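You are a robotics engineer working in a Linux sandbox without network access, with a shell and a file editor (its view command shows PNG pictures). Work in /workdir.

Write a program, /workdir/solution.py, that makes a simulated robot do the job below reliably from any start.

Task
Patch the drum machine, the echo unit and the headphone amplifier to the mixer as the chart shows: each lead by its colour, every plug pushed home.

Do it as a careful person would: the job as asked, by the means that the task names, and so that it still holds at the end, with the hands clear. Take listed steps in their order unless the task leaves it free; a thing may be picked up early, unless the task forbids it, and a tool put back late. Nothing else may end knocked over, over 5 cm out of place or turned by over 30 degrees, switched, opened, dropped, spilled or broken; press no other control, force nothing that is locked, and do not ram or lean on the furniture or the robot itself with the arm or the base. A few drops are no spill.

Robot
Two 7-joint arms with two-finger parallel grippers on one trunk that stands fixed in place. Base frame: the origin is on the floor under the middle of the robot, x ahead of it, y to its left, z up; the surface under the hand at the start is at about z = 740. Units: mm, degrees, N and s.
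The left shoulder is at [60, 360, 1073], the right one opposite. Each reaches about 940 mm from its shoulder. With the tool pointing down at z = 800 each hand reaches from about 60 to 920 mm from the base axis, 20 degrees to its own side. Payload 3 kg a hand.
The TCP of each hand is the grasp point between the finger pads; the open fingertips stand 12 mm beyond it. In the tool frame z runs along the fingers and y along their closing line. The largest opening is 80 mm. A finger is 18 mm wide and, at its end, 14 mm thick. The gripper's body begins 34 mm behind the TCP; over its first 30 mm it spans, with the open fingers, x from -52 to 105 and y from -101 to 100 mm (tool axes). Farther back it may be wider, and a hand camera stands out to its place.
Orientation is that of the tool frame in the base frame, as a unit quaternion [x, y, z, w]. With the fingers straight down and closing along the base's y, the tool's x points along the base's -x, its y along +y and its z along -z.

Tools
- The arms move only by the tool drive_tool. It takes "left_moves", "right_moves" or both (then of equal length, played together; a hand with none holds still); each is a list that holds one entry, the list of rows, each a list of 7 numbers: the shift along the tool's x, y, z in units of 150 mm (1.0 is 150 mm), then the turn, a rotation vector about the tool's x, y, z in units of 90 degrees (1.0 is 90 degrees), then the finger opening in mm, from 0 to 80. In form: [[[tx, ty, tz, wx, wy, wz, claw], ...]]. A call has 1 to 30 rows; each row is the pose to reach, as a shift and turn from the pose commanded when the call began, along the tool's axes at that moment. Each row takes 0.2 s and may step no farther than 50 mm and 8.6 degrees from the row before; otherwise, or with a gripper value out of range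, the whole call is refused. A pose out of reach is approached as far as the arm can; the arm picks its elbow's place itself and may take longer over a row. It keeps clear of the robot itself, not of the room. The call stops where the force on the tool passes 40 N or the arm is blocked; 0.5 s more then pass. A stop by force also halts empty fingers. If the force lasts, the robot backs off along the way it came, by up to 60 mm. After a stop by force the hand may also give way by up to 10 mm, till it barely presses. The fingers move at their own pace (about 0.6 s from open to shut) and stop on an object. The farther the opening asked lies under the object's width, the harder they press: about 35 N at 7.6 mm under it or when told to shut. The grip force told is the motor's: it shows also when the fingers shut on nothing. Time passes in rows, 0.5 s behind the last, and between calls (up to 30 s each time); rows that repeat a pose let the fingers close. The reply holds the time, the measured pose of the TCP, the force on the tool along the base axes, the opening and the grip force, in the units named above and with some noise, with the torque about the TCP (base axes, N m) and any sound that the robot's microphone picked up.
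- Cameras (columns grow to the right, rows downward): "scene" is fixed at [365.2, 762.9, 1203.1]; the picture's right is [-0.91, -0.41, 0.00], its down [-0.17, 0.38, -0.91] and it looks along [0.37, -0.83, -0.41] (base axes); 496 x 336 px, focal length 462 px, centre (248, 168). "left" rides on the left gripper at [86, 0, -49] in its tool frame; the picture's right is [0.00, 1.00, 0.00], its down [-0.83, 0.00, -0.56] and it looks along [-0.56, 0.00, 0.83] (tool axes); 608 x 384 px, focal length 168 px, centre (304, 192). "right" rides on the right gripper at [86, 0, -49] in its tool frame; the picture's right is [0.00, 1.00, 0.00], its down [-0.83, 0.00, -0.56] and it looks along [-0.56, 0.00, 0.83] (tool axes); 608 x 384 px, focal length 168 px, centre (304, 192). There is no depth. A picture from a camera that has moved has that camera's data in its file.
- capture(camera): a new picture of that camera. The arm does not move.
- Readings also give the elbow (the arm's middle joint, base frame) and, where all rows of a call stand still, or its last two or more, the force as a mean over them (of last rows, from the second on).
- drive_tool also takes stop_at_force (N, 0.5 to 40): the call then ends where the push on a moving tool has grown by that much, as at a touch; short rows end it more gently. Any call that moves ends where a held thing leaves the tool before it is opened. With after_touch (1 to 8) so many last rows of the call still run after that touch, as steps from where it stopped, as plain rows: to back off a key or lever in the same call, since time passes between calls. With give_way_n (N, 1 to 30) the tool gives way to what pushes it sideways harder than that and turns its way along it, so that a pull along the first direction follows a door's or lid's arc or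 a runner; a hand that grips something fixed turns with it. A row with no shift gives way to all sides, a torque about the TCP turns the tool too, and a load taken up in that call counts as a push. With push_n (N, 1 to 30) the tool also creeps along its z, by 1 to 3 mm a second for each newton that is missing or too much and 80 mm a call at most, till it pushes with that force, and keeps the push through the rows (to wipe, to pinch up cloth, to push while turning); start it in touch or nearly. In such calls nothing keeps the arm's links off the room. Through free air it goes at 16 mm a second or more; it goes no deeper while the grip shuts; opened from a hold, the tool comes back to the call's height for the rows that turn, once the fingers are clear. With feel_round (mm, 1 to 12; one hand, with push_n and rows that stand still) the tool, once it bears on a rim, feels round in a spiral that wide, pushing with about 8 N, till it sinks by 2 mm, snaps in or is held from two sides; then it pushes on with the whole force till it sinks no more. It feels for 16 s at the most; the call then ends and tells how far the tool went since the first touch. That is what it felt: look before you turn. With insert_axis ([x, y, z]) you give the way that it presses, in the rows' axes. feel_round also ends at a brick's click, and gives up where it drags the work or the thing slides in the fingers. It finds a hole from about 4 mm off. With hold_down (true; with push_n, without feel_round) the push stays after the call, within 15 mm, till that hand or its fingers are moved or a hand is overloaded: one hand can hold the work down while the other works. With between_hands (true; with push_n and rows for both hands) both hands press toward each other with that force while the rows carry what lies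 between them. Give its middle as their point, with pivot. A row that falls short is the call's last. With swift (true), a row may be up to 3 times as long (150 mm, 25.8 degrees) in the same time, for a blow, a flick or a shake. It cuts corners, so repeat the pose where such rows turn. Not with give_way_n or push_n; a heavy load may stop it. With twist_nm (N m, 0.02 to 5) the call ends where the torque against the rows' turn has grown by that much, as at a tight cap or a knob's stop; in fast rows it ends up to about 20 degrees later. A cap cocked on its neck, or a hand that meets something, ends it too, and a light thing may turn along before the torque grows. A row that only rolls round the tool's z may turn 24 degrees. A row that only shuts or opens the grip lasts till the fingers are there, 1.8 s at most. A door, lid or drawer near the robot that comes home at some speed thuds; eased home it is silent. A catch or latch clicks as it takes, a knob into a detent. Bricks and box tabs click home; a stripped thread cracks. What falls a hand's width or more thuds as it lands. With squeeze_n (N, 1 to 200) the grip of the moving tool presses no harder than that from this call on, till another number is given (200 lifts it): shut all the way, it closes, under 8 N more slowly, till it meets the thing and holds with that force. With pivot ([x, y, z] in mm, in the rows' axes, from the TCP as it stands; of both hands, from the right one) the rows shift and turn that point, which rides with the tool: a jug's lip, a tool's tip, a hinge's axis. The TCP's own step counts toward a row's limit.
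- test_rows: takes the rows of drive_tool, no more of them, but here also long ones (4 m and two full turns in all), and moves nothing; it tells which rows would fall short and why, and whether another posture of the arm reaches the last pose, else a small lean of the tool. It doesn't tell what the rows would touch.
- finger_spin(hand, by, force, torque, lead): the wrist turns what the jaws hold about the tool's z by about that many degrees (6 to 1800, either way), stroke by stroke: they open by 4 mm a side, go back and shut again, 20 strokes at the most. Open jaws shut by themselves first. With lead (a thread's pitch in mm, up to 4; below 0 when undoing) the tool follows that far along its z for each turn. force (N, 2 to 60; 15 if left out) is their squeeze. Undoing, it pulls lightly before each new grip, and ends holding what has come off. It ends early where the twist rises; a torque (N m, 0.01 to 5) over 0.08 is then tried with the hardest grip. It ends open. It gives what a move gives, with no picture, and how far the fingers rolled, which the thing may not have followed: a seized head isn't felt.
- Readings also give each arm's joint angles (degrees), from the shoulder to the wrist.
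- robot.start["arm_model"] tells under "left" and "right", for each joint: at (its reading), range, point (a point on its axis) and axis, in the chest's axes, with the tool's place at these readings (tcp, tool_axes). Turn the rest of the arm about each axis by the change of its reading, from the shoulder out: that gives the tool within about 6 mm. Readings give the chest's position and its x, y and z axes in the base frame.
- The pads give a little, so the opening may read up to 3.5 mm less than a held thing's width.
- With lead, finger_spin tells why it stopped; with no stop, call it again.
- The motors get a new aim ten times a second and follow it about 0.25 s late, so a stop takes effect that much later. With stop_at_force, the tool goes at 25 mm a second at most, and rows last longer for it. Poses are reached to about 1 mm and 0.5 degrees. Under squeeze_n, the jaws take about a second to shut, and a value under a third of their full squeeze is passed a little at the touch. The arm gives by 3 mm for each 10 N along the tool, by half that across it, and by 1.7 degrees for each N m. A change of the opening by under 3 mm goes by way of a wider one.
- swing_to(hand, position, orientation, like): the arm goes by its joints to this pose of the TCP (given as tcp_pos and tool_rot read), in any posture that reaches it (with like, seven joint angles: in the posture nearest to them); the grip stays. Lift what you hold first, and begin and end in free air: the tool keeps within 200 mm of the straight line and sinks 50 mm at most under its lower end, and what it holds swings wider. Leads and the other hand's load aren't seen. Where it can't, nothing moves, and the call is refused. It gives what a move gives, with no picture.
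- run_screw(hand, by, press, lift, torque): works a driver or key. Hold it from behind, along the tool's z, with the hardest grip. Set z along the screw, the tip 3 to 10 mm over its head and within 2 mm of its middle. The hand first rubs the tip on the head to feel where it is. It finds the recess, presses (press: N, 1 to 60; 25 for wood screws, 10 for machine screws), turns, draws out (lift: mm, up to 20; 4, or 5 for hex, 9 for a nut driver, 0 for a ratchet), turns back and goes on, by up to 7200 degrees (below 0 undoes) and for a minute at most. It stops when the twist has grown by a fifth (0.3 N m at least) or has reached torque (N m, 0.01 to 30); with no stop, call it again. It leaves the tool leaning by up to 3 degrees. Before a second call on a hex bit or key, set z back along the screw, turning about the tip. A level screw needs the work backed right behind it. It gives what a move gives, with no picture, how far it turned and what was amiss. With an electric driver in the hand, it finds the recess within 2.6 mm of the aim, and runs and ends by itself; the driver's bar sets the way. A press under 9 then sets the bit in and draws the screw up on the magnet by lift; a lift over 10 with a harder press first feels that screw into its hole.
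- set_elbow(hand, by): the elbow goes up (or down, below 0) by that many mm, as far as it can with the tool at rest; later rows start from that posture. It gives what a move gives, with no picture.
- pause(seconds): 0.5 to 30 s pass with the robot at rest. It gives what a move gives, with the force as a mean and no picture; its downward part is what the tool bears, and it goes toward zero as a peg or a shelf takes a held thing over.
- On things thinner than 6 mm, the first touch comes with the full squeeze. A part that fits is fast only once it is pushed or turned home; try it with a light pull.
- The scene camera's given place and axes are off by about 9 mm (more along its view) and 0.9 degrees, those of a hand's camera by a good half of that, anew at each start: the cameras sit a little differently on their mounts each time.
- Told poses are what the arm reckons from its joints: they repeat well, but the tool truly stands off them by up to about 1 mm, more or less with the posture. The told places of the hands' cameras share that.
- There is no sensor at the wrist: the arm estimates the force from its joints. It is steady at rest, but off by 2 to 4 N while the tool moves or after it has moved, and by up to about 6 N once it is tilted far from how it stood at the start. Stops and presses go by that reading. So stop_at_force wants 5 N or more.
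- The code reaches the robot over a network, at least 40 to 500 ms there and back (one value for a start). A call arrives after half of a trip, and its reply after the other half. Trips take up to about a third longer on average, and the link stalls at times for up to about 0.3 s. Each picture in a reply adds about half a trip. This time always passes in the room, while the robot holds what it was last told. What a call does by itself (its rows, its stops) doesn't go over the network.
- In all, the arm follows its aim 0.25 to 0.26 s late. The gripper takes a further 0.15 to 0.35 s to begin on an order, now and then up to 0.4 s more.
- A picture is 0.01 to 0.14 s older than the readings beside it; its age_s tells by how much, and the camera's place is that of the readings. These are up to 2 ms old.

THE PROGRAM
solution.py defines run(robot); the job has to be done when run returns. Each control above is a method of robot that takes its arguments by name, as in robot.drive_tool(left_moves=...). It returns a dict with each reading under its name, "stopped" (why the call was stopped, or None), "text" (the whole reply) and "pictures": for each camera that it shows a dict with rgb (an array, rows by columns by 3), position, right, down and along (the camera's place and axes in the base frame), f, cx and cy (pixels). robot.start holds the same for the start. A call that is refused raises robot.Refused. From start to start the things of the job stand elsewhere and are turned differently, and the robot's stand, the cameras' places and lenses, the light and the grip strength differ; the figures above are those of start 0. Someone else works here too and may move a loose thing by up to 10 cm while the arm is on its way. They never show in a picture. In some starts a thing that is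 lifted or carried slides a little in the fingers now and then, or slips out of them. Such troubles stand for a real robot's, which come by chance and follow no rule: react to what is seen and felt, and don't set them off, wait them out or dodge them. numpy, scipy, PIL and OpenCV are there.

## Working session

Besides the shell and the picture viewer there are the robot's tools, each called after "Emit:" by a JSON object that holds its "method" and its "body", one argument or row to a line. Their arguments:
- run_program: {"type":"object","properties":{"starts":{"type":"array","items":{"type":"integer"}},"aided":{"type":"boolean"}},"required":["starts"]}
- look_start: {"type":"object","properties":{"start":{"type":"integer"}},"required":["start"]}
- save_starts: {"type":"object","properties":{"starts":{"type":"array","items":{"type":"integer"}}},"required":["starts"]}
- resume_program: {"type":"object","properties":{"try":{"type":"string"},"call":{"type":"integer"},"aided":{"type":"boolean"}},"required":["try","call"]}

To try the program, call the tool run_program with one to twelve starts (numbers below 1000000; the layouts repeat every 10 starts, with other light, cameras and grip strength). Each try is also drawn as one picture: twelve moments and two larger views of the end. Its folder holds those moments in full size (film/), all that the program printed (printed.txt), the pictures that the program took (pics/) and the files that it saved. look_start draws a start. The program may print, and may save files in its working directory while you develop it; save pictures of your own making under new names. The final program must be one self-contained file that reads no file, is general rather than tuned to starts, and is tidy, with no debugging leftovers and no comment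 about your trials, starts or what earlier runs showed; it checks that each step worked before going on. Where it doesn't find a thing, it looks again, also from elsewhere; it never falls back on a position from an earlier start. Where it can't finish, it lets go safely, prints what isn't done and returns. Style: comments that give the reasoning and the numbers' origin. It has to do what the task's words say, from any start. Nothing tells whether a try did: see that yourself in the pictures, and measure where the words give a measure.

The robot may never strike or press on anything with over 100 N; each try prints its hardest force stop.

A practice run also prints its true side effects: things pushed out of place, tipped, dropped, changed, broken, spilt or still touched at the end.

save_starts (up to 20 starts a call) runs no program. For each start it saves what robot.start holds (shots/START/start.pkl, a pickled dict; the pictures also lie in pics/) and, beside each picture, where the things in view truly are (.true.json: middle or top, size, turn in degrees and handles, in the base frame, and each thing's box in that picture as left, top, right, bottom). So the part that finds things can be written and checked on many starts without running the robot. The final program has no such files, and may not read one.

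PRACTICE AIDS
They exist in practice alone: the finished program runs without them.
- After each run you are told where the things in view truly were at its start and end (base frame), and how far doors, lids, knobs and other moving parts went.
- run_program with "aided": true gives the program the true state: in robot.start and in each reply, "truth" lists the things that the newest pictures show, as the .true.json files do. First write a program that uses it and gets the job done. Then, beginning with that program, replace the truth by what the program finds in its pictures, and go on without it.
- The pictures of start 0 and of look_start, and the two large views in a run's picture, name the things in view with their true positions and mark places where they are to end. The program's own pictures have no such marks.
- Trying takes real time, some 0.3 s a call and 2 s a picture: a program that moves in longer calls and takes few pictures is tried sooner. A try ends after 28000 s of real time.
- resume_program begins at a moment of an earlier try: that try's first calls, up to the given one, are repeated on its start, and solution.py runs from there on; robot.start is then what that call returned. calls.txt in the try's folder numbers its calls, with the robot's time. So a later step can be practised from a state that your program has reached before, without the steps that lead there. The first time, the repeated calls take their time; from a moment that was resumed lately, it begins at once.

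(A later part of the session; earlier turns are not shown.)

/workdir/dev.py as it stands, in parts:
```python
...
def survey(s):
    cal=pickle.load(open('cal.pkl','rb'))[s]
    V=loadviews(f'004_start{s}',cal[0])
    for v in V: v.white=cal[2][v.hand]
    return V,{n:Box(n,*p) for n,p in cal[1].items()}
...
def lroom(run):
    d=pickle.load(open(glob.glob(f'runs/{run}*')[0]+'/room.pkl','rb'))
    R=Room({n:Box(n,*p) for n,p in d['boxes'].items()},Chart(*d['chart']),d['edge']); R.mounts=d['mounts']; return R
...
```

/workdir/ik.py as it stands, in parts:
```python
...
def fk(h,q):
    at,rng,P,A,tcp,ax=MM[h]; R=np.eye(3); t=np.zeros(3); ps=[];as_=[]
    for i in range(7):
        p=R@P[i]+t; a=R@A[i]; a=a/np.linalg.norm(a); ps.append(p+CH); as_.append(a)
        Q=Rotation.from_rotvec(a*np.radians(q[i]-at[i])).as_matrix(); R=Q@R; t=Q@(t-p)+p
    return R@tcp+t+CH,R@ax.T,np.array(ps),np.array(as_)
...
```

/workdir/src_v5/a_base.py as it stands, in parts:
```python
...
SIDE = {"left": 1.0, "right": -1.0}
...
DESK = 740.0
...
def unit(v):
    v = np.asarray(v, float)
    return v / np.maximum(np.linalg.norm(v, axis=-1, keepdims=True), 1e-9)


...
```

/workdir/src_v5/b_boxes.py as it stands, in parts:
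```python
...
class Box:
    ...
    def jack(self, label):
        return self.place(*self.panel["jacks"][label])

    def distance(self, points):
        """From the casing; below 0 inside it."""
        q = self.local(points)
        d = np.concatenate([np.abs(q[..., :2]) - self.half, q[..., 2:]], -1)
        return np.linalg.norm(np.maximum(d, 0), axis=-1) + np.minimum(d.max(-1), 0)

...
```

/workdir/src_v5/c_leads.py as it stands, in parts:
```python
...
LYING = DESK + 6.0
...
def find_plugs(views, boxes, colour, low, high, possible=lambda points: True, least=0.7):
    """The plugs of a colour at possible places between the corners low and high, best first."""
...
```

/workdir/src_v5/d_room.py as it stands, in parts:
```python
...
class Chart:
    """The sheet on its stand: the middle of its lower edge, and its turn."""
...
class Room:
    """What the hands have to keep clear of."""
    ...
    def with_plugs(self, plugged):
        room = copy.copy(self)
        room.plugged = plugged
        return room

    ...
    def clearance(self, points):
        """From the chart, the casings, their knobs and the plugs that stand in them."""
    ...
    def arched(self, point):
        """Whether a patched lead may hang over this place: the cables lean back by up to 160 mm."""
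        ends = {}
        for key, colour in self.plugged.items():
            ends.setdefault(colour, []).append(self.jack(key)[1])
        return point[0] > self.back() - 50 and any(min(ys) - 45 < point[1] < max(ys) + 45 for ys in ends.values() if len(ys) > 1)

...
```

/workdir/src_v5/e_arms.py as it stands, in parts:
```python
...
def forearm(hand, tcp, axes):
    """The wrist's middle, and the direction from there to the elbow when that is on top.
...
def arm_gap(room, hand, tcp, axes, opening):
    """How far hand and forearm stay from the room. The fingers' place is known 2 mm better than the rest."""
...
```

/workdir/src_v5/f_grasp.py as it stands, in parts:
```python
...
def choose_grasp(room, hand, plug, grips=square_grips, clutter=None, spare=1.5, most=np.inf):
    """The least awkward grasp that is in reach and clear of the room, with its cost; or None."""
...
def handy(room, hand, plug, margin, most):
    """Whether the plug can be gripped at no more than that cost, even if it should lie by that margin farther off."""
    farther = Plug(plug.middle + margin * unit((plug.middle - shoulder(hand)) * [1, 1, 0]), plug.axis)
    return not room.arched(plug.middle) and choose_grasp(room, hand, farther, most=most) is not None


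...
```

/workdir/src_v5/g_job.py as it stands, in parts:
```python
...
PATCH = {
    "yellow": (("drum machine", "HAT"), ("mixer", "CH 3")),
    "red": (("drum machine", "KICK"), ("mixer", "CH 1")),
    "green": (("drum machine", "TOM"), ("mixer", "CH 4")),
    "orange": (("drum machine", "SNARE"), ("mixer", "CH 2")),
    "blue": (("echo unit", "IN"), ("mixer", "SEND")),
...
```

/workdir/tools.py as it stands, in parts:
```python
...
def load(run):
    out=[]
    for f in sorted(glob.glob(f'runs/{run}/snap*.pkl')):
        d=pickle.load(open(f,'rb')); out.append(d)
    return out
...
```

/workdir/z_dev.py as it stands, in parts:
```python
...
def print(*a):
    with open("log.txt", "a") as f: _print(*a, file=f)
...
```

View /workdir/runs/033_start45/film.png

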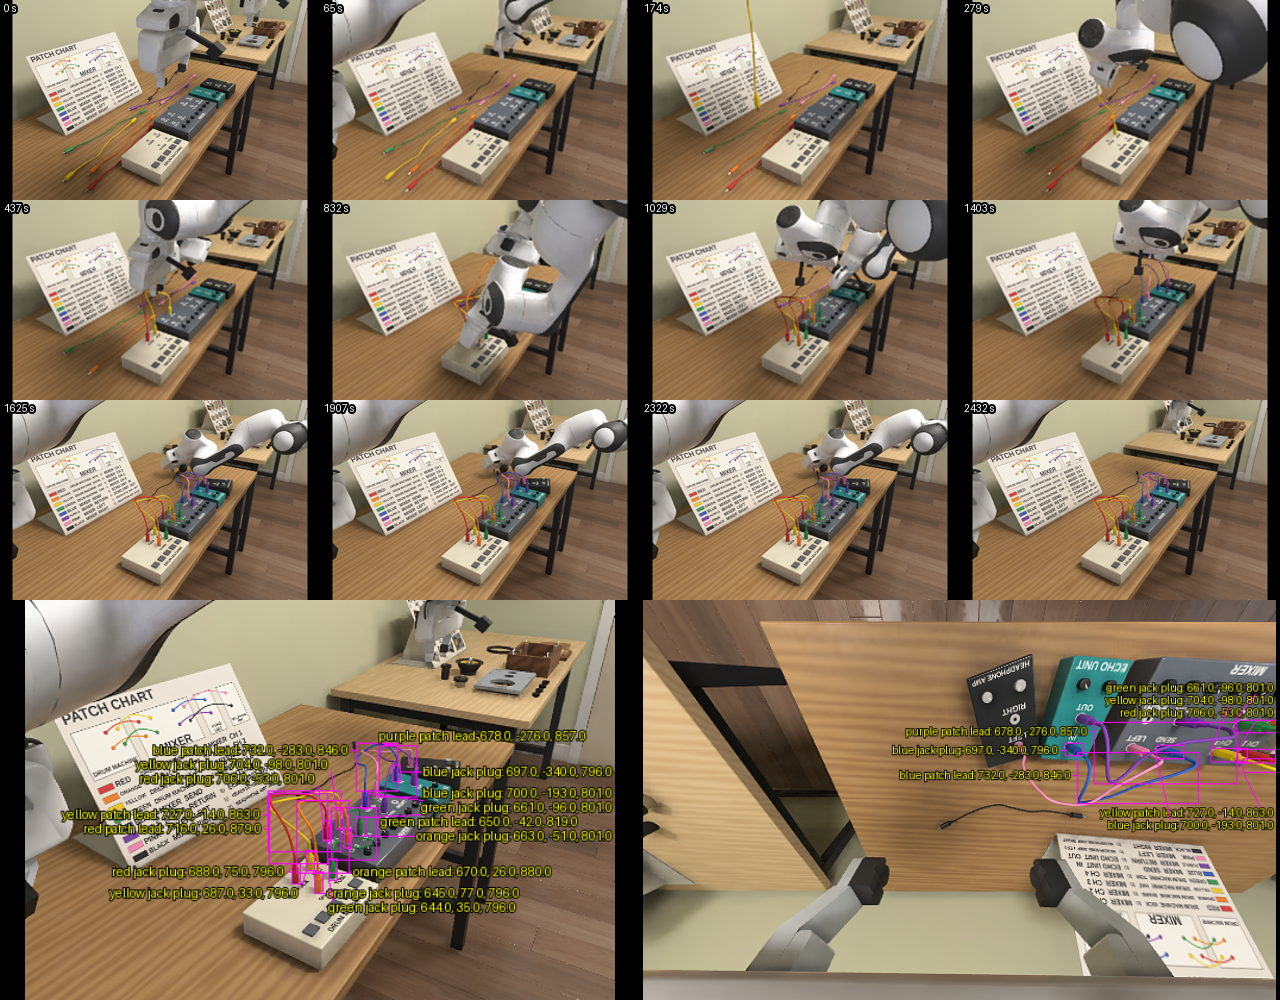

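```bash
cd /workdir && cat src/d_room.py src/f_grasp.py
```

```text
# ---------------------------------------------------------------- the chart and the desk's edge

class Chart:
    """The sheet on its stand: the middle of its lower edge, and its turn."""
    SIZE, LEAN = (420.0, 310.0), 27.0

    def __init__(self, foot, yaw):
        self.foot, self.yaw = np.array(foot, float), yaw

    def distance(self, points):
        """From the wedge of sheet and stand; below 0 inside it."""
        q = (np.asarray(points, float) - self.foot) @ turn(UP, self.yaw)
        tilted = q @ turn([0, 1, 0], self.LEAN)
        d = np.stack([-tilted[..., 0], np.abs(q[..., 1]) - self.SIZE[0] / 2, tilted[..., 2] - self.SIZE[1]], -1)
        return np.linalg.norm(np.maximum(d, 0), axis=-1) + np.minimum(d.max(-1), 0)


def find_chart(views, boxes):
    """The sheet's lower edge is where the wood ends in all views of the desk's level."""
    xs, ys = np.arange(800.0, 1100, 2), np.arange(-500.0, 500, 2)
    papers = []
    for view in views:
        rgb = view.rgb / view.white
        paper = ramp(np.linalg.norm(hue(rgb), axis=-1), 0.25, 0.15) * ramp(view.grey, 60, 90)
        papers.append(cv2.morphologyEx(paper.astype(np.float32), cv2.MORPH_CLOSE, np.ones((5, 5))))
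    paper = agreed(seen_in(views, boxes, None, papers, grid(xs, ys, [DESK + 2])[:, :, 0]), 0.2)
    best = (0.0, None)
    half = int(Chart.SIZE[0] / 4)
    for yaw in np.arange(-25.0, 25.1, 1.0):
        shear = -np.tan(np.radians(yaw))
        square = ndimage.affine_transform(paper, [[1, shear], [0, 1]], offset=(-shear * len(ys) / 2, 0), order=1)
        edge = ndimage.correlate1d(square, [-1, -1, -1, 1, 1, 1], axis=0) / 3
        merit = ndimage.uniform_filter1d(edge, int(2 * half * np.cos(np.radians(yaw))), axis=1)
        i, j = np.unravel_index(merit.argmax(), merit.shape)
        if merit[i, j] > best[0]:
            best = (merit[i, j], Chart([xs[i] - 1 + shear * ys[j], ys[j], DESK], yaw))
    return best[1] if best[0] > 0.3 else None


def find_desk_edge(views, boxes):
    """The x of the desk's front edge: the step in brightness that lies at the same place in all views."""
    front = min(box.middle[0] for box in boxes.values()) - BOX_DEPTH / 2
    xs = np.arange(front - 120, front + 30)
    points = grid(xs, np.arange(-450.0, 450, 10), [DESK])[:, :, 0]
    rows = seen_in(views, boxes, None, [np.log(v.grey + 10) for v in views], points)
    steps = np.clip(rows[:, 4:] - rows[:, :-4], -0.4, 0.4)
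    return xs[2 + agreed(np.moveaxis(steps, 1, 2).reshape(-1, len(xs) - 4), 20).argmax()]


class Room:
    """What the hands have to keep clear of."""

    def __init__(self, boxes, chart, edge):
        self.boxes, self.chart, self.edge = boxes, chart, edge
        self.plugged = {}  # (box, label): colour
        # The desk is 1300 mm wide, and the row of boxes stands at its middle within 20 mm.
        ys = [corner[1] for box in boxes.values() for corner in box.corners()]
        self.middle = (min(ys) + max(ys)) / 2

    def with_plugs(self, plugged):
        room = copy.copy(self)
        room.plugged = plugged
        return room

    def jack(self, key):
        return self.boxes[key[0]].jack(key[1])

    def back(self):
        """The x of the hindmost corner of any box."""
        return max(box.corners()[:, 0].max() for box in self.boxes.values())

    def on_desk(self, points, margin):
        return (points[..., 0] > self.edge + margin) & (np.abs(points[..., 1] - self.middle) < 635 - margin)

    def clearance(self, points):
        """From the chart, the casings, their knobs and the plugs that stand in them."""
        gaps = [self.chart.distance(points)]
        for box in self.boxes.values():
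            # Knobs and keys stand 14 mm high on the front third of each panel.
            knobs = np.linalg.norm(np.maximum(np.abs(box.local(points) - [-45, 0, 0]) - [23, box.half[1], 15], 0), axis=-1)
            gaps += [box.distance(points), knobs]
        for key in self.plugged:
            d = points - self.jack(key)
            gaps.append(np.linalg.norm(d - np.clip(d[..., 2:], 0, 2 * BARREL + RELIEF) * UP, axis=-1) - BARREL_RADIUS)
        return np.min(gaps, 0)

    def arched(self, point):
        """Whether a patched lead may hang over this place: the cables lean back by up to 160 mm."""
        ends = {}
        for key, colour in self.plugged.items():
            ends.setdefault(colour, []).append(self.jack(key)[1])
        return point[0] > self.back() - 50 and any(min(ys) - 45 < point[1] < max(ys) + 45 for ys in ends.values() if len(ys) > 1)

    def track(self, box, views, lost=False):
        """A box is loose: put it where its open jacks show now. It stays unless another pose explains more of them.
        A knob or a letter can pass for one jack, so one alone moves the box far only if it is lost and has no other.
        Returns whether the box was seen."""
        labels = [label for label in box.panel["jacks"] if (box.name, label) not in self.plugged]
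        holes = [centre_jack(view, hole, 3.0) for view in views
                 for hole in find_jacks(view, box.middle[2], box.middle, (170, 230))
                 if panel_name(view, hole, hole - heading(box.yaw)) == box.name]
        holes = np.array([hole for hole in holes if hole is not None]).reshape(-1, 3)

        def explained(pose):
            gaps = {label: np.linalg.norm(holes - pose.jack(label), axis=1) for label in labels}
            return {label: holes[gap.argmin()] for label, gap in gaps.items() if (gap < 6).any()}

        poses = [box] + [Box(box.name, hole - turn(UP, yaw) @ [*box.panel["jacks"][label], 0], yaw)
                         for hole in holes for label in labels for yaw in box.yaw + np.arange(-30, 31, 6)]
        best = max(poses, key=lambda pose: len(explained(pose)) - np.linalg.norm(pose.middle - box.middle) / 200
                   - abs(pose.yaw - box.yaw) / 100)
        if len(explained(best)) > 1:
            best = fit_box(box.name, explained(best))
        elif np.linalg.norm(best.middle - box.middle) > 15 and not (lost and len(labels) == 1):
            return False
        box.middle, box.yaw = best.middle, best.yaw
        return bool(explained(best))


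# ---------------------------------------------------------------- choosing a grasp

class Grasp:
    """A pose of the hand about a plug. held is the plug in the tool's axes once the fingers have shut."""

    def __init__(self, plug, yaw, pitch, roll, lowest):
        self.plug, self.angles = plug, np.array([bearing(plug.axis) + yaw, pitch, roll])
        self.axes = tool(*self.angles)
        twist = abs((yaw + 90) % 180 - 90)
        self.opening = 22.0 + 0.6 * twist
        # The pads go as deep over the barrel as they may.
        self.tcp = plug.middle - 3.0 * self.axes[:, 2]
        self.tcp[2] = max(self.tcp[2], lowest - (finger_points(self.opening) @ self.axes[2]).min())
        across = self.axes[:, 1] * [1, 1, 0]
        self.tcp += across * (self.axes[:, 1] @ (plug.middle - self.tcp)) / (across @ across)
        # Up to 30 degrees the plug turns into line with the closing fingers; they stay 2 mm behind the barrel's face.
        line = np.cross(self.axes[:, 1], unit(np.cross(plug.axis, across)))
        axis = unit(line @ self.axes) * np.sign(line @ plug.axis)
        tips = np.array([[-9.0, 0, 12], [9, 0, 12]])
        ahead = ((tips - (plug.middle - self.tcp) @ self.axes) @ axis).max()
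        self.tcp -= self.axes @ axis * max(ahead - BARREL + 2, 0) * (twist < 30)
        self.held = Plug((plug.middle - self.tcp) @ self.axes * [1, 0, 1], axis)
        # How far the pads reach past the barrel's axis.
        self.bite = ((tips - self.held.middle) @ [-axis[2], 0, axis[0]] * np.sign(axis[0])).max()


def square_grips(plug):
    """(cost, yaw, pitch, roll) of the grips from which a plug can be handed over."""
    tilt = np.degrees(np.arcsin(-plug.axis[2]))
    for turned, twist, lean, roll in itertools.product((0, 180), range(-24, 25, 8), range(-40, 41, 10), range(-8, 9, 4)):
        # The hand leans back over the cable by at most 45 degrees, or the cable meets the palm. With the
        # camera over the pin it has to lean, to leave room for the second hand.
        back, least = tilt + lean, 12 if turned else -5
        if least <= back <= 45:
            cost = (twist / 12) ** 2 + ((back - least - 8) / 22) ** 2 + (lean / 40) ** 2 + (roll / 5) ** 2 + turned / 150
            yield cost, turned + twist, lean if turned else -lean, roll


def askew_grips(plug):
    """Grips that only have to move a plug. Across the barrel's corners the hand can slant toward its shoulder,
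    which reaches 70 mm farther, and its palm passes the chart."""
    for turned, twist, pitch, roll in itertools.product((0, 180), range(-72, 73, 8), range(-40, 41, 5), (-4, 0, 4)):
        yield (twist / 30) ** 2 + (pitch / 35) ** 2 + (roll / 5) ** 2, turned + twist, pitch, roll


def choose_grasp(room, hand, plug, grips=square_grips, clutter=None, spare=1.5, most=np.inf):
    """The least awkward grasp that is in reach and clear of the room, with its cost; or None."""
    best, floor = None, max([DESK] + [box.middle[2] + 1 for box in room.boxes.values() if box.distance(plug.middle - 30 * UP) < 0])
    for cost, yaw, pitch, roll in sorted(grips(plug)):
        if cost > most:
            break
        grasp = Grasp(plug, yaw, pitch, roll, floor + spare)
        if grasp.bite < min(2.5, 5.6 - spare) or not in_reach(hand, grasp.tcp, grasp.axes):
            continue
        gap = arm_gap(room, hand, grasp.tcp, grasp.axes, grasp.opening)
        cost += max(12 - gap, 0) / 4 + (6 * clutter(grasp.tcp, grasp.axes, grasp.opening) if clutter else 0)
        if gap > 4 and cost < most:
            best, most = (cost, grasp), cost
    return best


def handy(room, hand, plug, margin, most):
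    """Whether the plug can be gripped at no more than that cost, even if it should lie by that margin farther off."""
    farther = Plug(plug.middle + margin * unit((plug.middle - shoulder(hand)) * [1, 1, 0]), plug.axis)
    return not room.arched(plug.middle) and choose_grasp(room, hand, farther, most=most) is not None


def choose_place(room, later, hand, taker, grasp, axis, others, clutter):
    """The way for a hand that holds a plug, pointing along axis, to where it will be handy for the taker in the later room."""
    plug, others = grasp.plug, np.reshape([other.middle for other in others], (-1, 3))
    # The cable's far third stays where it is, and the rest is pulled straight.
    start, tail = plug.at(np.array([0, -220])) * [1, 1, 0] + LYING * UP

    def way_to(goal):
        """The hand rights itself and turns the plug into line with its cable, as far as it can."""
        askew = (bearing(goal - tail) - bearing(axis) + 180) % 360 - 180
        for turned, righted in ((1, 0.6), (1, 0), (0.5, 0.3), (0, 0.5), (0, 0)):
            change = np.array([turned * askew, *-righted * grasp.angles[1:]])
            way = [(grasp.tcp + k * (goal - start) + 20 * UP, tool(*grasp.angles + k * k * change)) for k in (0.35, 0.7, 1)]
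            if all(in_reach(hand, *pose) and arm_gap(room, hand, pose[0] - 5 * UP, pose[1], grasp.opening) > 4 for pose in way):
                return way, heading(bearing(goal - tail) - 0.7 * (1 - turned) * askew)
        return None, None

    def cost(goal):
        """The lead should cross few others, pass 32 mm from their plugs, and its plug lie on no cable."""
        along = np.clip((others - tail) @ unit(goal - tail), 0, np.linalg.norm(goal - tail) + 25)
        gaps = np.linalg.norm(tail + np.outer(along, unit(goal - tail)) - others, axis=1)
        covered = clutter(goal, tool(bearing(goal - tail)), 22)
        return np.linalg.norm((goal - start) * [2, 1, 1]) + 12 * np.maximum(32 - gaps, 0).sum() + 70 * covered

    goals = [goal for goal in start + grid(np.arange(-180, 121, 12), np.arange(-192, 193, 24), [0]).reshape(-1, 3)
             if room.on_desk(goal, 55) and np.linalg.norm(goal - tail) > 205 and np.linalg.norm(goal - start) > 25]
    for goal in sorted(goals, key=cost)[:120]:
        way, released = way_to(goal)
        # Friction holds the plug at much of its twist, but it may spring back.
        if way and all(handy(later, taker, Plug(goal, line), 10, 5) for line in (goal - tail, released)):
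            return way
    # Pulled along by this plug, the lead brings its other plug nearer.
    along = [start + far * heading(bearing(plug.axis) + angle) for far in (140, 100, 60) for angle in (0, 15, -15, 30, -30)]
    return next(filter(None, (way_to(goal)[0] for goal in along if room.on_desk(goal, 55))), None)


def clutter_measure(views, boxes, colour):
    """A measure, 0 to 1, of how much of other leads lies where the fingers come down and close."""
    others = [np.max([m for name, m in colour_maps(v).items() if name != colour], 0) for v in views]
    corner, step = np.array([500.0, -800.0, DESK + 4]), 2.0
    points = corner + step * grid(np.arange(250), np.arange(800), [0])[:, :, 0]
    leads = ramp(agreed(seen_in(views, boxes, None, others, points)), 0.3, 0.8)

    def measure(tcp, axes, opening, width=9.0):
        ys = np.arange(9, opening / 2 + 16, 2)
        spots = tcp + grid(np.linspace(-width, width, 5), np.append(ys, -ys), [12]).reshape(-1, 3) @ axes.T
        found = np.sort(ndimage.map_coordinates(leads, ((spots - corner) / step)[:, :2].T, order=1))
        return found[-len(found) // 6:].mean()
    return measure


def crowded(views, boxes, colour, plug):
    """Whether close views show another lead where the fingers close. The plug's own shadow passes for black."""
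    for other in set(LEAD_COLOURS) - {colour}:
        outs = np.arange(11.5 if other == "black" else 8.5, 24, 2)
        spots = plug.at(np.linspace(-9, 9, 4))[:, None] + np.multiply.outer([*outs, *-outs], unit(np.cross(UP, plug.axis)))
        spots[..., 2] = DESK + 3
        shown = agreed(seen_in(views, boxes, None, [colour_maps(v)[other] for v in views], spots), 0.01)
        if np.sort(shown, 0)[-2:].mean(0).max() > 0.5:
            return True
    return False


def covered(views, boxes, colour, plug):
    """Whether close views show another lead's cable across the barrel, where the fingers would trap it."""
    spots = plug.at(np.arange(-15, 13, 3))[:, None] + np.multiply.outer(np.arange(-5, 6), unit(np.cross(UP, plug.axis))) + 6 * UP
    for other in set(LEAD_COLOURS) - {colour, "black"}:
        shown = agreed(seen_in(views, boxes, None, [colour_maps(v)[other] - colour_maps(v)[colour] for v in views], spots), 0.01)
        if (shown.max(1) > 0.5).sum() > 1:
            return True
    return False


def run_up(room, hand, grasp, others):
    """Where the fingers can come down without landing on another plug: at the grasp, or else beyond the pin."""
    tips = finger_points(grasp.opening)
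    tips = tips[tips[:, 2] > 0] @ grasp.axes.T
    spots = np.array([plug.at(np.arange(-18, 26, 4)) for plug in others]).reshape(-1, 1, 3)
    for way in range(0, 101, 10):
        tcp = grasp.tcp + way * heading(bearing(grasp.plug.axis))
        if (np.all(np.linalg.norm((tcp + tips - spots)[..., :2], axis=-1) > BARREL_RADIUS + 2)
                and in_reach(hand, tcp, grasp.axes) and arm_gap(room, hand, tcp, grasp.axes, grasp.opening) > 4):
            return tcp
    return grasp.tcp


def finger_pose(tips, axes, height):
    """The pose with the shut fingertips over a place, and their lowest corner at that height."""
    tcp = tips - 12 * axes[:, 2]
    return np.array([*tcp[:2], height - (finger_points(0) @ axes[2]).min()]), axes


def choose_stroke(room, hand, plugs):
    """A sideways stroke of the shut fingers that brings a plug to where it can be gripped, as a list of poses."""
    def stroke(point, push, way, height):
        # The fingers slant no more than they must to reach, with the camera on their upper side.
        for yaw in bearing(push) + np.array([0, 180]):
            poses = []
            for tips in point + np.multiply.outer(np.linspace(-19, way - 19, 4), push):
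                slants = (finger_pose(tips, tool(yaw, pitch), height) for pitch in range(0, 43, 6))
                poses += itertools.islice((pose for pose in slants if in_reach(hand, *pose)
                                           and arm_gap(room, hand, pose[0] + 5 * UP, pose[1], 0) > 4), 1)
            if len(poses) == 4:
                return poses
        return None

    def at_barrel(angles, along):
        for way, angle, plug in itertools.product((25, 50, 75, 100), angles, plugs):
            push = heading(bearing(plug.axis) + angle)
            found = stroke(plug.at(along), push, way + 10, plug.middle[2] - 4)
            if found and choose_grasp(room, hand, Plug(plug.middle + (way - 8) * push, plug.axis)):
                return found
        return None

    def at_cable():
        # The plug follows its cable. That is thin, so the fingertips brush the desk.
        for along, way, plug in itertools.product((-50, -80, -115, -150), (110, 80, 50), plugs):
            push = unit(np.cross(UP, plug.axis))
            push *= np.sign(push[0] * (room.back() + 70 - plug.middle[0]))
            found = stroke(plug.at(along) - 5 * push, push, way, DESK - 3)
            if found:
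                return found
        return None

    return at_barrel((90, -90), -4) or at_cable() or at_barrel((135, -135, 180), 22)
```

```bash
cd /workdir && cat src/a_base.py; cat ik.py | head -60; cat t24.py; sed -n 775,783p runs/033_start45/calls.txt | cut -c1-400
```

```text
"""Patch the drum machine, the echo unit and the headphone amplifier to the mixer."""
import copy
import itertools

import cv2
import numpy as np
from scipy import ndimage
from scipy.optimize import least_squares, minimize
from scipy.spatial.transform import Rotation

UP = np.array([0.0, 0.0, 1.0])
HANDS = ("left", "right")
SIDE = {"left": 1.0, "right": -1.0}
OTHER = {"left": "right", "right": "left"}
DESK = 740.0


class Trouble(Exception):
    """A step did not work; the caller looks afresh and tries again."""


# ---------------------------------------------------------------- geometry

def unit(v):
    v = np.asarray(v, float)
    return v / np.maximum(np.linalg.norm(v, axis=-1, keepdims=True), 1e-9)


def turn(axis, degrees):
    return Rotation.from_rotvec(unit(axis) * np.radians(degrees)).as_matrix()


def heading(degrees):
    return np.array([np.cos(np.radians(degrees)), np.sin(np.radians(degrees)), 0.0])


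def bearing(v):
    return np.degrees(np.arctan2(v[1], v[0]))


def tool(yaw, pitch=0.0, roll=0.0):
    """Tool axes. All zero: fingers down, camera on the robot's side. Pitch above 0 raises the camera."""
    return turn(UP, yaw) @ np.diag([-1.0, 1.0, -1.0]) @ turn([0, 1, 0], pitch) @ turn([1, 0, 0], roll)


def grid(*axes):
    return np.stack(np.meshgrid(*axes, indexing="ij"), -1)


class View:
    """A picture with its camera's place, corrected by the camera's measured mounting error."""

    def __init__(self, picture, hand, tcp, axes, opening, mount):
        self.rgb = np.asarray(picture["rgb"], np.float32)
        self.grey = self.rgb.mean(2)
        self.f, self.centre = picture["f"], np.array([picture["cx"], picture["cy"]], float)
        self.told_eye = np.array(picture["position"], float)
        self.told_axes = np.column_stack([picture["right"], picture["down"], picture["along"]]).astype(float)
        self.hand, self.tcp, self.tool, self.opening = hand, tcp, axes, opening
        self.white = np.ones(3, np.float32)
        self.remount(mount)

    def remount(self, mount):
        """mount: shift (mm) and turn (degrees) of the camera along its own axes."""
        self.cache = {}
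        self.eye = self.told_eye + self.told_axes @ mount[:3]
        self.axes = self.told_axes @ Rotation.from_rotvec(mount[3:], degrees=True).as_matrix()

    def project(self, points):
        """Pixel places (the first pixel's middle is 0); far outside for what lies behind the camera."""
        q = (np.asarray(points, float) - self.eye) @ self.axes
        uv = self.centre - 0.5 + self.f * q[..., :2] / np.maximum(q[..., 2:], 1.0)
        return np.where(q[..., 2:] > 1.0, uv, -999.0)

    def ray(self, uv):
        xy = (np.asarray(uv, float) + 0.5 - self.centre) / self.f
        return unit(np.concatenate([xy, np.ones_like(xy[..., :1])], -1) @ self.axes.T)

    def on_level(self, uv, z):
        d = self.ray(uv)
        return self.eye + d * ((z - self.eye[2]) / np.minimum(d[..., 2], -1e-3))[..., None]

    def sample(self, image, points, outside=0.0):
        """The image's values where these points of the room show."""
        uv = np.clip(self.project(points), -999, 9999).astype(np.float32)
        count = uv[..., 0].size
        flat = np.pad(uv.reshape(-1, 2), ((0, -count % 256), (0, 0))).reshape(-1, 256, 2)
        out = cv2.remap(image, flat, None, cv2.INTER_LINEAR, borderValue=(outside,) * 4)
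        return out.reshape((-1,) + image.shape[2:])[:count].reshape(uv.shape[:-1] + image.shape[2:])

    def sees(self, points, margin=4):
        uv = self.project(points)
        size = np.array(self.rgb.shape[1::-1])
        return np.all((uv > margin) & (uv < size - 1 - margin), -1)
import pickle
import numpy as np
from scipy.spatial.transform import Rotation
M=pickle.load(open('shots/0/start.pkl','rb'))['arm_model']
CH=np.array([0,0,1073.])
def model(h):
    m=M[h]
    return tuple(np.array(m[k],float) for k in ('at','range','point','axis','tcp','tool_axes'))
MM={h:model(h) for h in M}
def fk(h,q):
    at,rng,P,A,tcp,ax=MM[h]; R=np.eye(3); t=np.zeros(3); ps=[];as_=[]
    for i in range(7):
        p=R@P[i]+t; a=R@A[i]; a=a/np.linalg.norm(a); ps.append(p+CH); as_.append(a)
        Q=Rotation.from_rotvec(a*np.radians(q[i]-at[i])).as_matrix(); R=Q@R; t=Q@(t-p)+p
    return R@tcp+t+CH,R@ax.T,np.array(ps),np.array(as_)
def track(h,q,poses,stay=0.0):
    q=np.array(q,float); rng=MM[h][1]; worst=0; margin=999; out=[]
    for p,r in poses:
        for _ in range(25):
            t,ax,ps,as_=fk(h,q)
            e=np.concatenate([(p-t)/300,Rotation.from_matrix(r@ax.T).as_rotvec()])
            if np.linalg.norm(e)<1e-3: break
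            Jm=np.concatenate([np.cross(as_,t-ps)/300,as_],1).T
            dq=Jm.T@np.linalg.solve(Jm@Jm.T+1e-3*np.eye(6),e)
            q=np.clip(q+np.degrees(np.clip(dq,-.2,.2)),rng[:,0]+2,rng[:,1]-2)
        out.append((q.copy(),np.linalg.norm(e)*300))
    return out
exec(open('dev.py').read())
import sys
ims=[]
for a in sys.argv[3:]:
    r,n=a.split(':')
    if n.startswith('s'):
        f=glob.glob(glob.glob(f'runs/{r}*')[0]+f'/{n}*.png')[0]; im=cv2.resize(cv2.imread(f)[...,::-1],(608,384)).astype(np.float32)
    else: im=lv(r,f'v{int(n):03d}')[0].rgb.copy()
    cv2.putText(im,a,(2,12),0,0.45,(255,255,0),1); ims.append(im)
sheet(ims,int(sys.argv[1]),scale=float(sys.argv[2]))
775 1460.2 s drive_tool
776 1461.8 s drive_tool
777 1462.0 s capture
778 1463.9 s drive_tool
779 1464.1 s capture
780 1467.1 s drive_tool
781 1468.3 s drive_tool
782 1468.4 s capture
783 1468.7 s capture
```

```bash
cd /workdir && cat dev.py; cat > t50.py <<'E'
exec(open('dev.py').read())
import ik, sys
run=sys.argv[1]
for n in sys.argv[3:]:
    f=glob.glob(glob.glob(f'runs/{run}*')[0]+f'/v{int(n):03d}*.pkl')[0]
    d=pickle.load(open(f,'rb')); t=d['told']; h='right'
    q=t[h+'_joint angles']; tcp,ax,ps,as_=ik.fk(h,q)
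    st=pickle.load(open(glob.glob(f'runs/{run}*')[0]+f'/state{int(sys.argv[2]):04d}.pkl','rb'))
    room=Room({n:Box(n,*p) for n,p in st['boxes'].items()},Chart(*st['chart']),st['edge']); room.plugged=st['plugged']
    T=np.array(t[h+'_tcp_pos']); A=Rotation.from_quat(t[h+'_tool_rot']).as_matrix()
    w,e=forearm(h,T,A)
    print(n,q,'elbow',t[h+'_elbow'],'tcp',T,'fk',tcp); print(' model wrist',w,'dir',e*100,'elbow',w+393*e); print(' fk pts',ps[3:]); print(' axes',as_[3:]*100)
    print(' gap',arm_gap(room,h,T,A,55), [ (k,room.jack(k)) for k in room.plugged if k[0]=='headphone amp'])
    print(' balls', room.clearance(w+np.multiply.outer([0,50,100,160],e)), 60 + 35 * abs(unit(np.cross(e, A[:, 2]))[2]))
E
python t50.py 033_start45 766 145 177 209 239; python t24.py 2 1 033_start45:s145 033_start45:s177 033_start45:144 033_start45:176
```

```text
import glob,pickle,time
exec(''.join(open(f).read() for f in sorted(glob.glob('src/*.py'))))
np.set_printoptions(precision=2,suppress=True,linewidth=170)
def mkview(d,mount=None):
    h=d['cam']; s=d['state']
    return View(d['pic'],h,np.array(s[h+'_tcp_pos']),Rotation.from_quat(s[h+'_tool_rot']).as_matrix(),s[h+'_grip_width'],np.zeros(6) if mount is None else mount[h])
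def loadviews(run,mount=None):
    return [mkview(d,mount) for d in (pickle.load(open(f,'rb')) for f in sorted(glob.glob(f'runs/{run}/snap*.pkl'))) if d['cam']!='scene']
def save(f,rgb): cv2.imwrite(f,np.ascontiguousarray(np.clip(rgb,0,255).astype(np.uint8)[...,::-1]))
def ortho(v,z,x0,x1,y0,y1,s=1.,im=None):
    return v.sample(v.rgb if im is None else im,grid(np.arange(x1,x0,-s),np.arange(y1,y0,-s),[z])[:,:,0])
def survey(s):
    cal=pickle.load(open('cal.pkl','rb'))[s]
    V=loadviews(f'004_start{s}',cal[0])
    for v in V: v.white=cal[2][v.hand]
    return V,{n:Box(n,*p) for n,p in cal[1].items()}
def truths(s):
    import json
    T={}
    for f in glob.glob(f'shots/{s}/pics/*.true.json'):
        for t in json.load(open(f))['things']:
            if 'jack plug' in t['name']: T.setdefault(t['name'].split()[0],set()).add(tuple(t['centre']))
    return T
def lv(run,pat):
    out=[]
    for f in sorted(glob.glob(glob.glob(f'runs/{run}*')[0]+f'/{pat}*.pkl')):
        d=pickle.load(open(f,'rb')); v=View.__new__(View); v.__dict__.update(d); v.rgb=v.rgb.astype(np.float32); v.grey=v.rgb.mean(2); v.cache={}; v.name=f.split('/')[-1][:-4]; out.append(v)
    return out
def lroom(run):
    d=pickle.load(open(glob.glob(f'runs/{run}*')[0]+'/room.pkl','rb'))
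    R=Room({n:Box(n,*p) for n,p in d['boxes'].items()},Chart(*d['chart']),d['edge']); R.mounts=d['mounts']; return R
def sheet(ims,cols,f='v/a.png',scale=1.):
    ims=[cv2.resize(np.ascontiguousarray(i,np.float32),None,fx=scale,fy=scale,interpolation=cv2.INTER_CUBIC if scale>1 else cv2.INTER_AREA) for i in ims]
    ims+=[np.zeros_like(ims[0])]*(-len(ims)%cols)
    save(f,np.concatenate([np.concatenate(ims[i:i+cols],1) for i in range(0,len(ims),cols)],0))
145 [-8.6, 71.2, -8.7, 60.2, -24.4, 9.8, -137.9] elbow [380.1, -420.9, 1097.0] tcp [ 903.2 -549.2  797.6] fk [ 903.79 -549.22  797.84]
 model wrist [ 710.63 -493.88  899.82] dir [-84.33  17.35  50.87] elbow [ 379.22 -425.69 1099.73]
 fk pts [[ 379.89 -420.95 1097.66]
 [ 710.98 -515.8   908.8 ]
 [ 710.98 -515.8   908.8 ]
 [ 844.71 -518.97  872.63]]
 axes [[ 19.6   97.01 -14.33]
 [ 71.88 -24.15 -65.19]
 [ -9.71  89.37 -43.81]
 [ 59.12 -30.23 -74.78]]
 gap 21.806507359052176 [(('headphone amp', 'LEFT'), array([ 687.58, -433.59,  785.29]))]
 balls [ 96.53 112.62 144.44 180.92] 74.71892267608887
177 [-14.2, 81.6, 4.8, 40.4, -39.0, 30.0, -126.2] elbow [376.0, -433.1, 1038.0] tcp [ 909.5 -554.9  768.3] fk [ 910.06 -555.75  767.73]
 model wrist [ 736.77 -488.71  896.27] dir [-90.72  17.25  38.36] elbow [ 380.23 -420.9  1047.03]
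 fk pts [[ 376.39 -432.91 1037.88]
 [ 738.21 -508.47  905.  ]
 [ 738.21 -508.47  905.  ]
 [ 864.47 -519.24  848.9 ]]
 axes [[ 23.26  96.9    8.27]
 [ 83.51 -15.54 -52.78]
 [-13.31  87.38 -46.78]
 [ 45.63 -36.5  -81.15]]
 gap 25.688838977101554 [(('headphone amp', 'LEFT'), array([ 687.58, -433.59,  785.29]))]
 balls [100.07 100.08 121.5  157.36] 74.38210094680294
209 [-15.7, 79.7, 2.3, 47.9, -39.1, 15.4, -129.3] elbow [374.0, -445.1, 1048.1] tcp [ 908.3 -559.   763.6] fk [ 908.4  -559.72  762.78]
 model wrist [ 717.21 -503.56  868.51] dir [-86.07  18.8   47.31] elbow [ 378.95 -429.67 1054.43]
 fk pts [[ 374.39 -444.89 1048.44]
 [ 718.21 -532.04  879.69]
 [ 718.21 -532.04  879.69]
 [ 850.51 -529.6   838.55]]
 axes [[ 26.35  96.39   3.94]
 [ 77.06 -18.57 -60.96]
 [-16.16  86.84 -46.88]
 [ 57.92 -30.11 -75.75]]
 gap 11.175064561248533 [(('headphone amp', 'LEFT'), array([ 687.58, -433.59,  785.29]))]
 balls [ 84.09  89.04 116.28 143.92] 72.91281826147328
239 [-17.1, 81.9, 10.1, 41.2, -42.1, 27.7, -132.1] elbow [373.8, -441.8, 1037.0] tcp [ 910.  -555.6  766.1] fk [ 911.1  -555.42  765.87]
 model wrist [ 733.   -495.19  891.06] dir [-89.92  18.06  39.86] elbow [ 379.64 -424.21 1047.72]
 fk pts [[ 374.2  -441.5  1037.16]
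 [ 734.18 -517.3   899.49]
 [ 734.18 -517.3   899.49]
 [ 862.37 -523.76  847.25]]
 axes [[ 26.59  94.83  17.35]
 [ 83.32 -13.55 -53.61]
 [-12.78  89.6  -42.52]
 [ 48.77 -31.65 -81.37]]
 gap 26.26828559136213 [(('headphone amp', 'LEFT'), array([ 687.58, -433.59,  785.29]))]
 balls [ 98.34  98.93 121.04 154.55] 72.07123270040604
```

View /workdir/v/a.png

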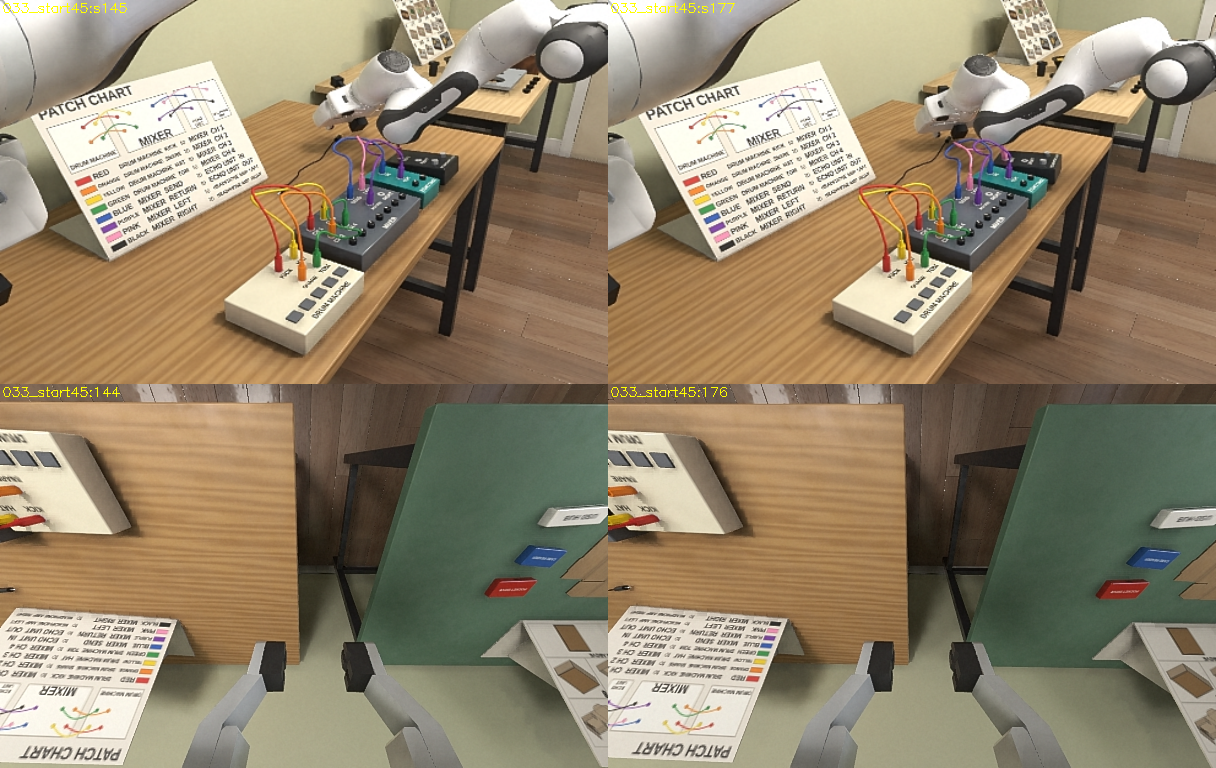

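```bash
cd /workdir && cat t38.py; ls runs/033_start45/film | head -20; python - <<'E'
import cv2,glob,numpy as np
fs=sorted(glob.glob('/workdir/runs/033_start45/film/*'))[1:6]+sorted(glob.glob('/workdir/runs/033_start44/film/*'))[2:6]
ims=[cv2.resize(cv2.imread(f),(400,270)) for f in fs]
cv2.imwrite('/workdir/v/a.png',np.concatenate([np.concatenate(ims[i:i+3],1) for i in (0,3,6)],0))
E
```

```text
exec(open('dev.py').read())
import sys
for s in map(int,sys.argv[1:]):
    R=lroom(f'017_start1{s}'); V,B=survey(s); plugged={}
    P={c:[p for p in find_plugs(V,B,c,(620,-680,LYING),(960,520,LYING+10)) if c!='black' or min(b.distance(p.middle) for b in B.values())>14][:2] for c in PATCH}
    for c,keys in PATCH.items():
        taker='left' if keys[0][0]=='drum machine' else 'right'; later=R.with_plugs(plugged); t=time.time()
        plugs=sorted(P[c],key=lambda p:-SIDE[taker]*p.middle[1])
        if not any(handy(later,taker,p,5,6.5) for p in plugs):
            out=[]
            for p,hand in itertools.product(plugs,(taker,OTHER[taker])):
                plan=choose_grasp(later,hand,p,askew_grips)
                place=plan and choose_place(later,later,hand,taker,plan[1],plan[1].axes@plan[1].held.axis,[q for d in P if d!=c and d not in plugged.values() for q in P[d]],clutter_measure(V,B,c))
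                out.append(f"{hand[0]} {p.middle[:2].round()} {'ARCHED ' if later.arched(p.middle) else ''}"+(f"cost {plan[0]:.1f} tw {(plan[1].opening-22)/.6:.0f} {lean_and_yaw(hand,plan[1].axes,0).round()} -> {place and (place[-1][0].round(),lean_and_yaw(hand,place[-1][1],0).round())}" if plan else '-'))
                if place: break
            print(s,c,*out,f'{time.time()-t:.1f}s',sep=' | ')
        else: print('    ',s,c,'ok',[(p.middle[:2].round().tolist(),later.arched(p.middle)) for p in plugs],round(later.jack(keys[0])[1])) if c in ('purple','black') else 0
        plugged.update(dict.fromkeys(keys,c))
00_0s.png
01_65s.png
02_174s.png
03_279s.png
04_437s.png
05_832s.png
06_1029s.png
07_1403s.png
08_1625s.png
09_1907s.png
10_2322s.png
11_2432s.png
```

View /workdir/v/a.png

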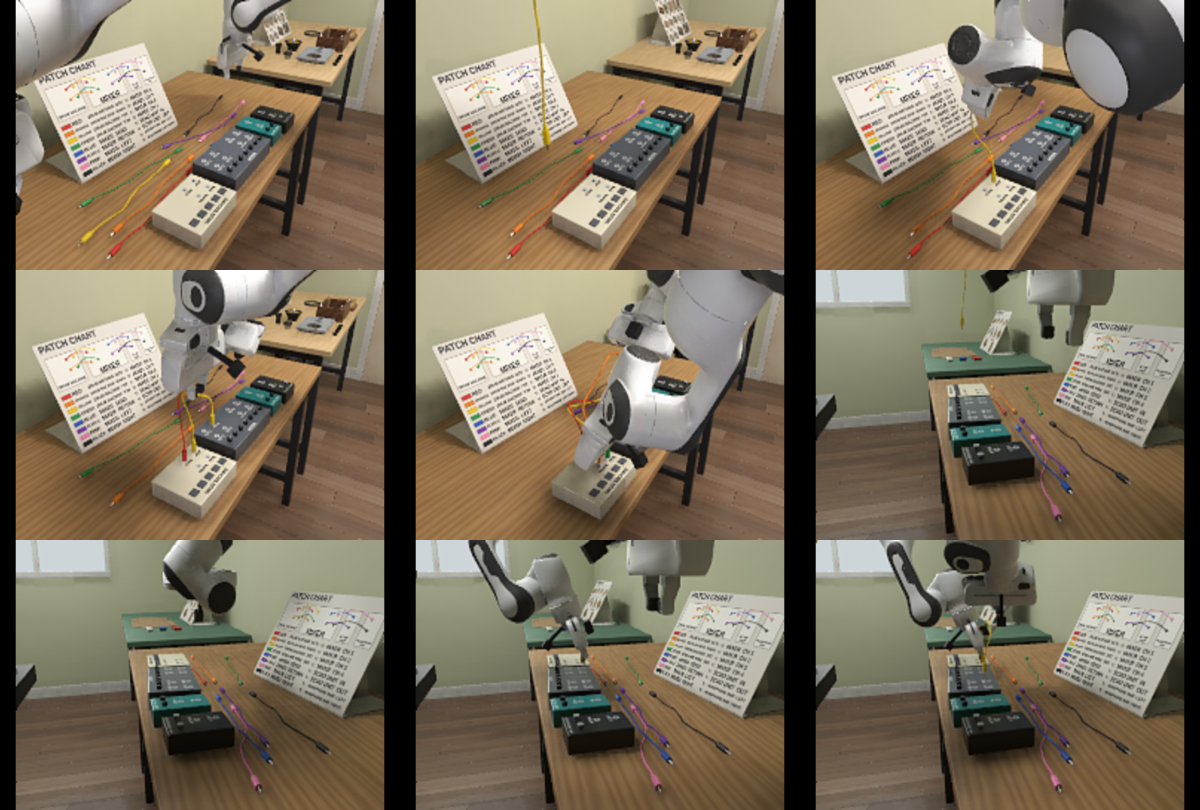

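```bash
cd /workdir && cat > t51.py <<'E'
exec(open('dev.py').read())
import sys
old_gap=arm_gap
def new_gap(room,hand,tcp,axes,opening):
    wrist,to_elbow=forearm(hand,tcp,axes)
    housing=wrist+SIDE[hand]*75*unit(np.cross(to_elbow,axes[:,2]))
    return min(old_gap(room,hand,tcp,axes,opening), room.clearance(housing[None]).min()-60, housing[2]-DESK-60)
for s in map(int,sys.argv[1:]):
    R=lroom(f'017_start1{s}'); V,B=survey(s); plugged={}
    P={c:[p for p in find_plugs(V,B,c,(620,-680,LYING),(960,520,LYING+10)) if c!='black' or min(b.distance(p.middle) for b in B.values())>14][:2] for c in PATCH}
    for c,keys in PATCH.items():
        taker='left' if keys[0][0]=='drum machine' else 'right'; later=R.with_plugs(plugged)
        plugs=sorted(P[c],key=lambda p:-SIDE[taker]*p.middle[1])
        res=[]
        for g in (old_gap,new_gap):
            arm_gap=g
            h=[handy(later,taker,p,5,6.5) for p in plugs]
            out=f'{[int(x) for x in h]}'
            if not any(h):
                for p in plugs:
                    plan=choose_grasp(later,taker,p,askew_grips)
                    out+=f" {p.middle[:2].round()}{'A' if later.arched(p.middle) else ''} "+(f"c{plan[0]:.1f} {plan[1].angles.round()} gap{new_gap(later,taker,plan[1].tcp,plan[1].axes,plan[1].opening):.0f}" if plan else '-')
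            res.append(out)
        if res[0]!=res[1] or len(res[0])>8: print(s,c,*(res if res[0]!=res[1] else res[:1]),sep=' | ')
        plugged.update(dict.fromkeys(keys,c))
E
(python t51.py 0 1 2 3 4 > a.txt &  python t51.py 5 6 7 8 9 > b.txt; wait); cat a.txt b.txt
```

```text
0 | yellow | [0, 0] [927. 248.] c6.3 [191.  40.   0.] gap-10 [812. -64.] c6.5 [143.  30.   0.] gap16 | [0, 0] [927. 248.] c6.7 [191.  35.   0.] gap7 [812. -64.] c6.5 [143.  30.   0.] gap16
1 | black | [0, 0] [ 880. -446.] c1.0 [119.  20.   0.] gap18 [ 850. -120.]A c1.6 [ 78. -20.   4.] gap11
3 | green | [0, 0] [908. 412.] c2.1 [232.  35.   0.] gap20 [870.  83.]A c2.5 [-55. -30.   0.] gap12
4 | green | [0, 0] [930. 358.] c3.7 [220.  40.  -4.] gap-14 [872.  32.]A - | [0, 0] [930. 358.] c6.5 [  8. -30.   0.] gap13 [872.  32.]A -
5 | green | [0, 0] [913. 204.] c4.8 [202.  40.   0.] gap-8 [ 842. -120.]A - | [0, 0] [913. 204.] c6.0 [194.  35.   0.] gap10 [ 842. -120.]A -
5 | purple | [0, 0] [ 792. -434.]A c1.2 [-88.   0.   4.] gap10 [ 889. -124.]A c3.6 [ 52. -30.   4.] gap4
5 | black | [0] [ 876. -229.]A c1.9 [128.  30.   0.] gap1 | [0] [ 876. -229.]A c2.1 [ 56. -20.   0.] gap13
6 | green | [0, 0] [872. 316.] c0.9 [99. 15.  4.] gap39 [872. -14.]A -
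7 | black | [0, 0] [ 911. -529.] c4.5 [154.  30.   0.] gap11 [ 871. -197.]A c3.8 [152.  20.   0.] gap12
8 | black | [0, 0] [ 887. -493.] c3.3 [ 45. -30.   0.] gap13 [ 878. -160.]A c7.3 [ 20. -20.   0.] gap7
9 | green | [0, 0] [881. 201.] c1.4 [295. -30.   0.] gap13 [ 885. -131.] -
```

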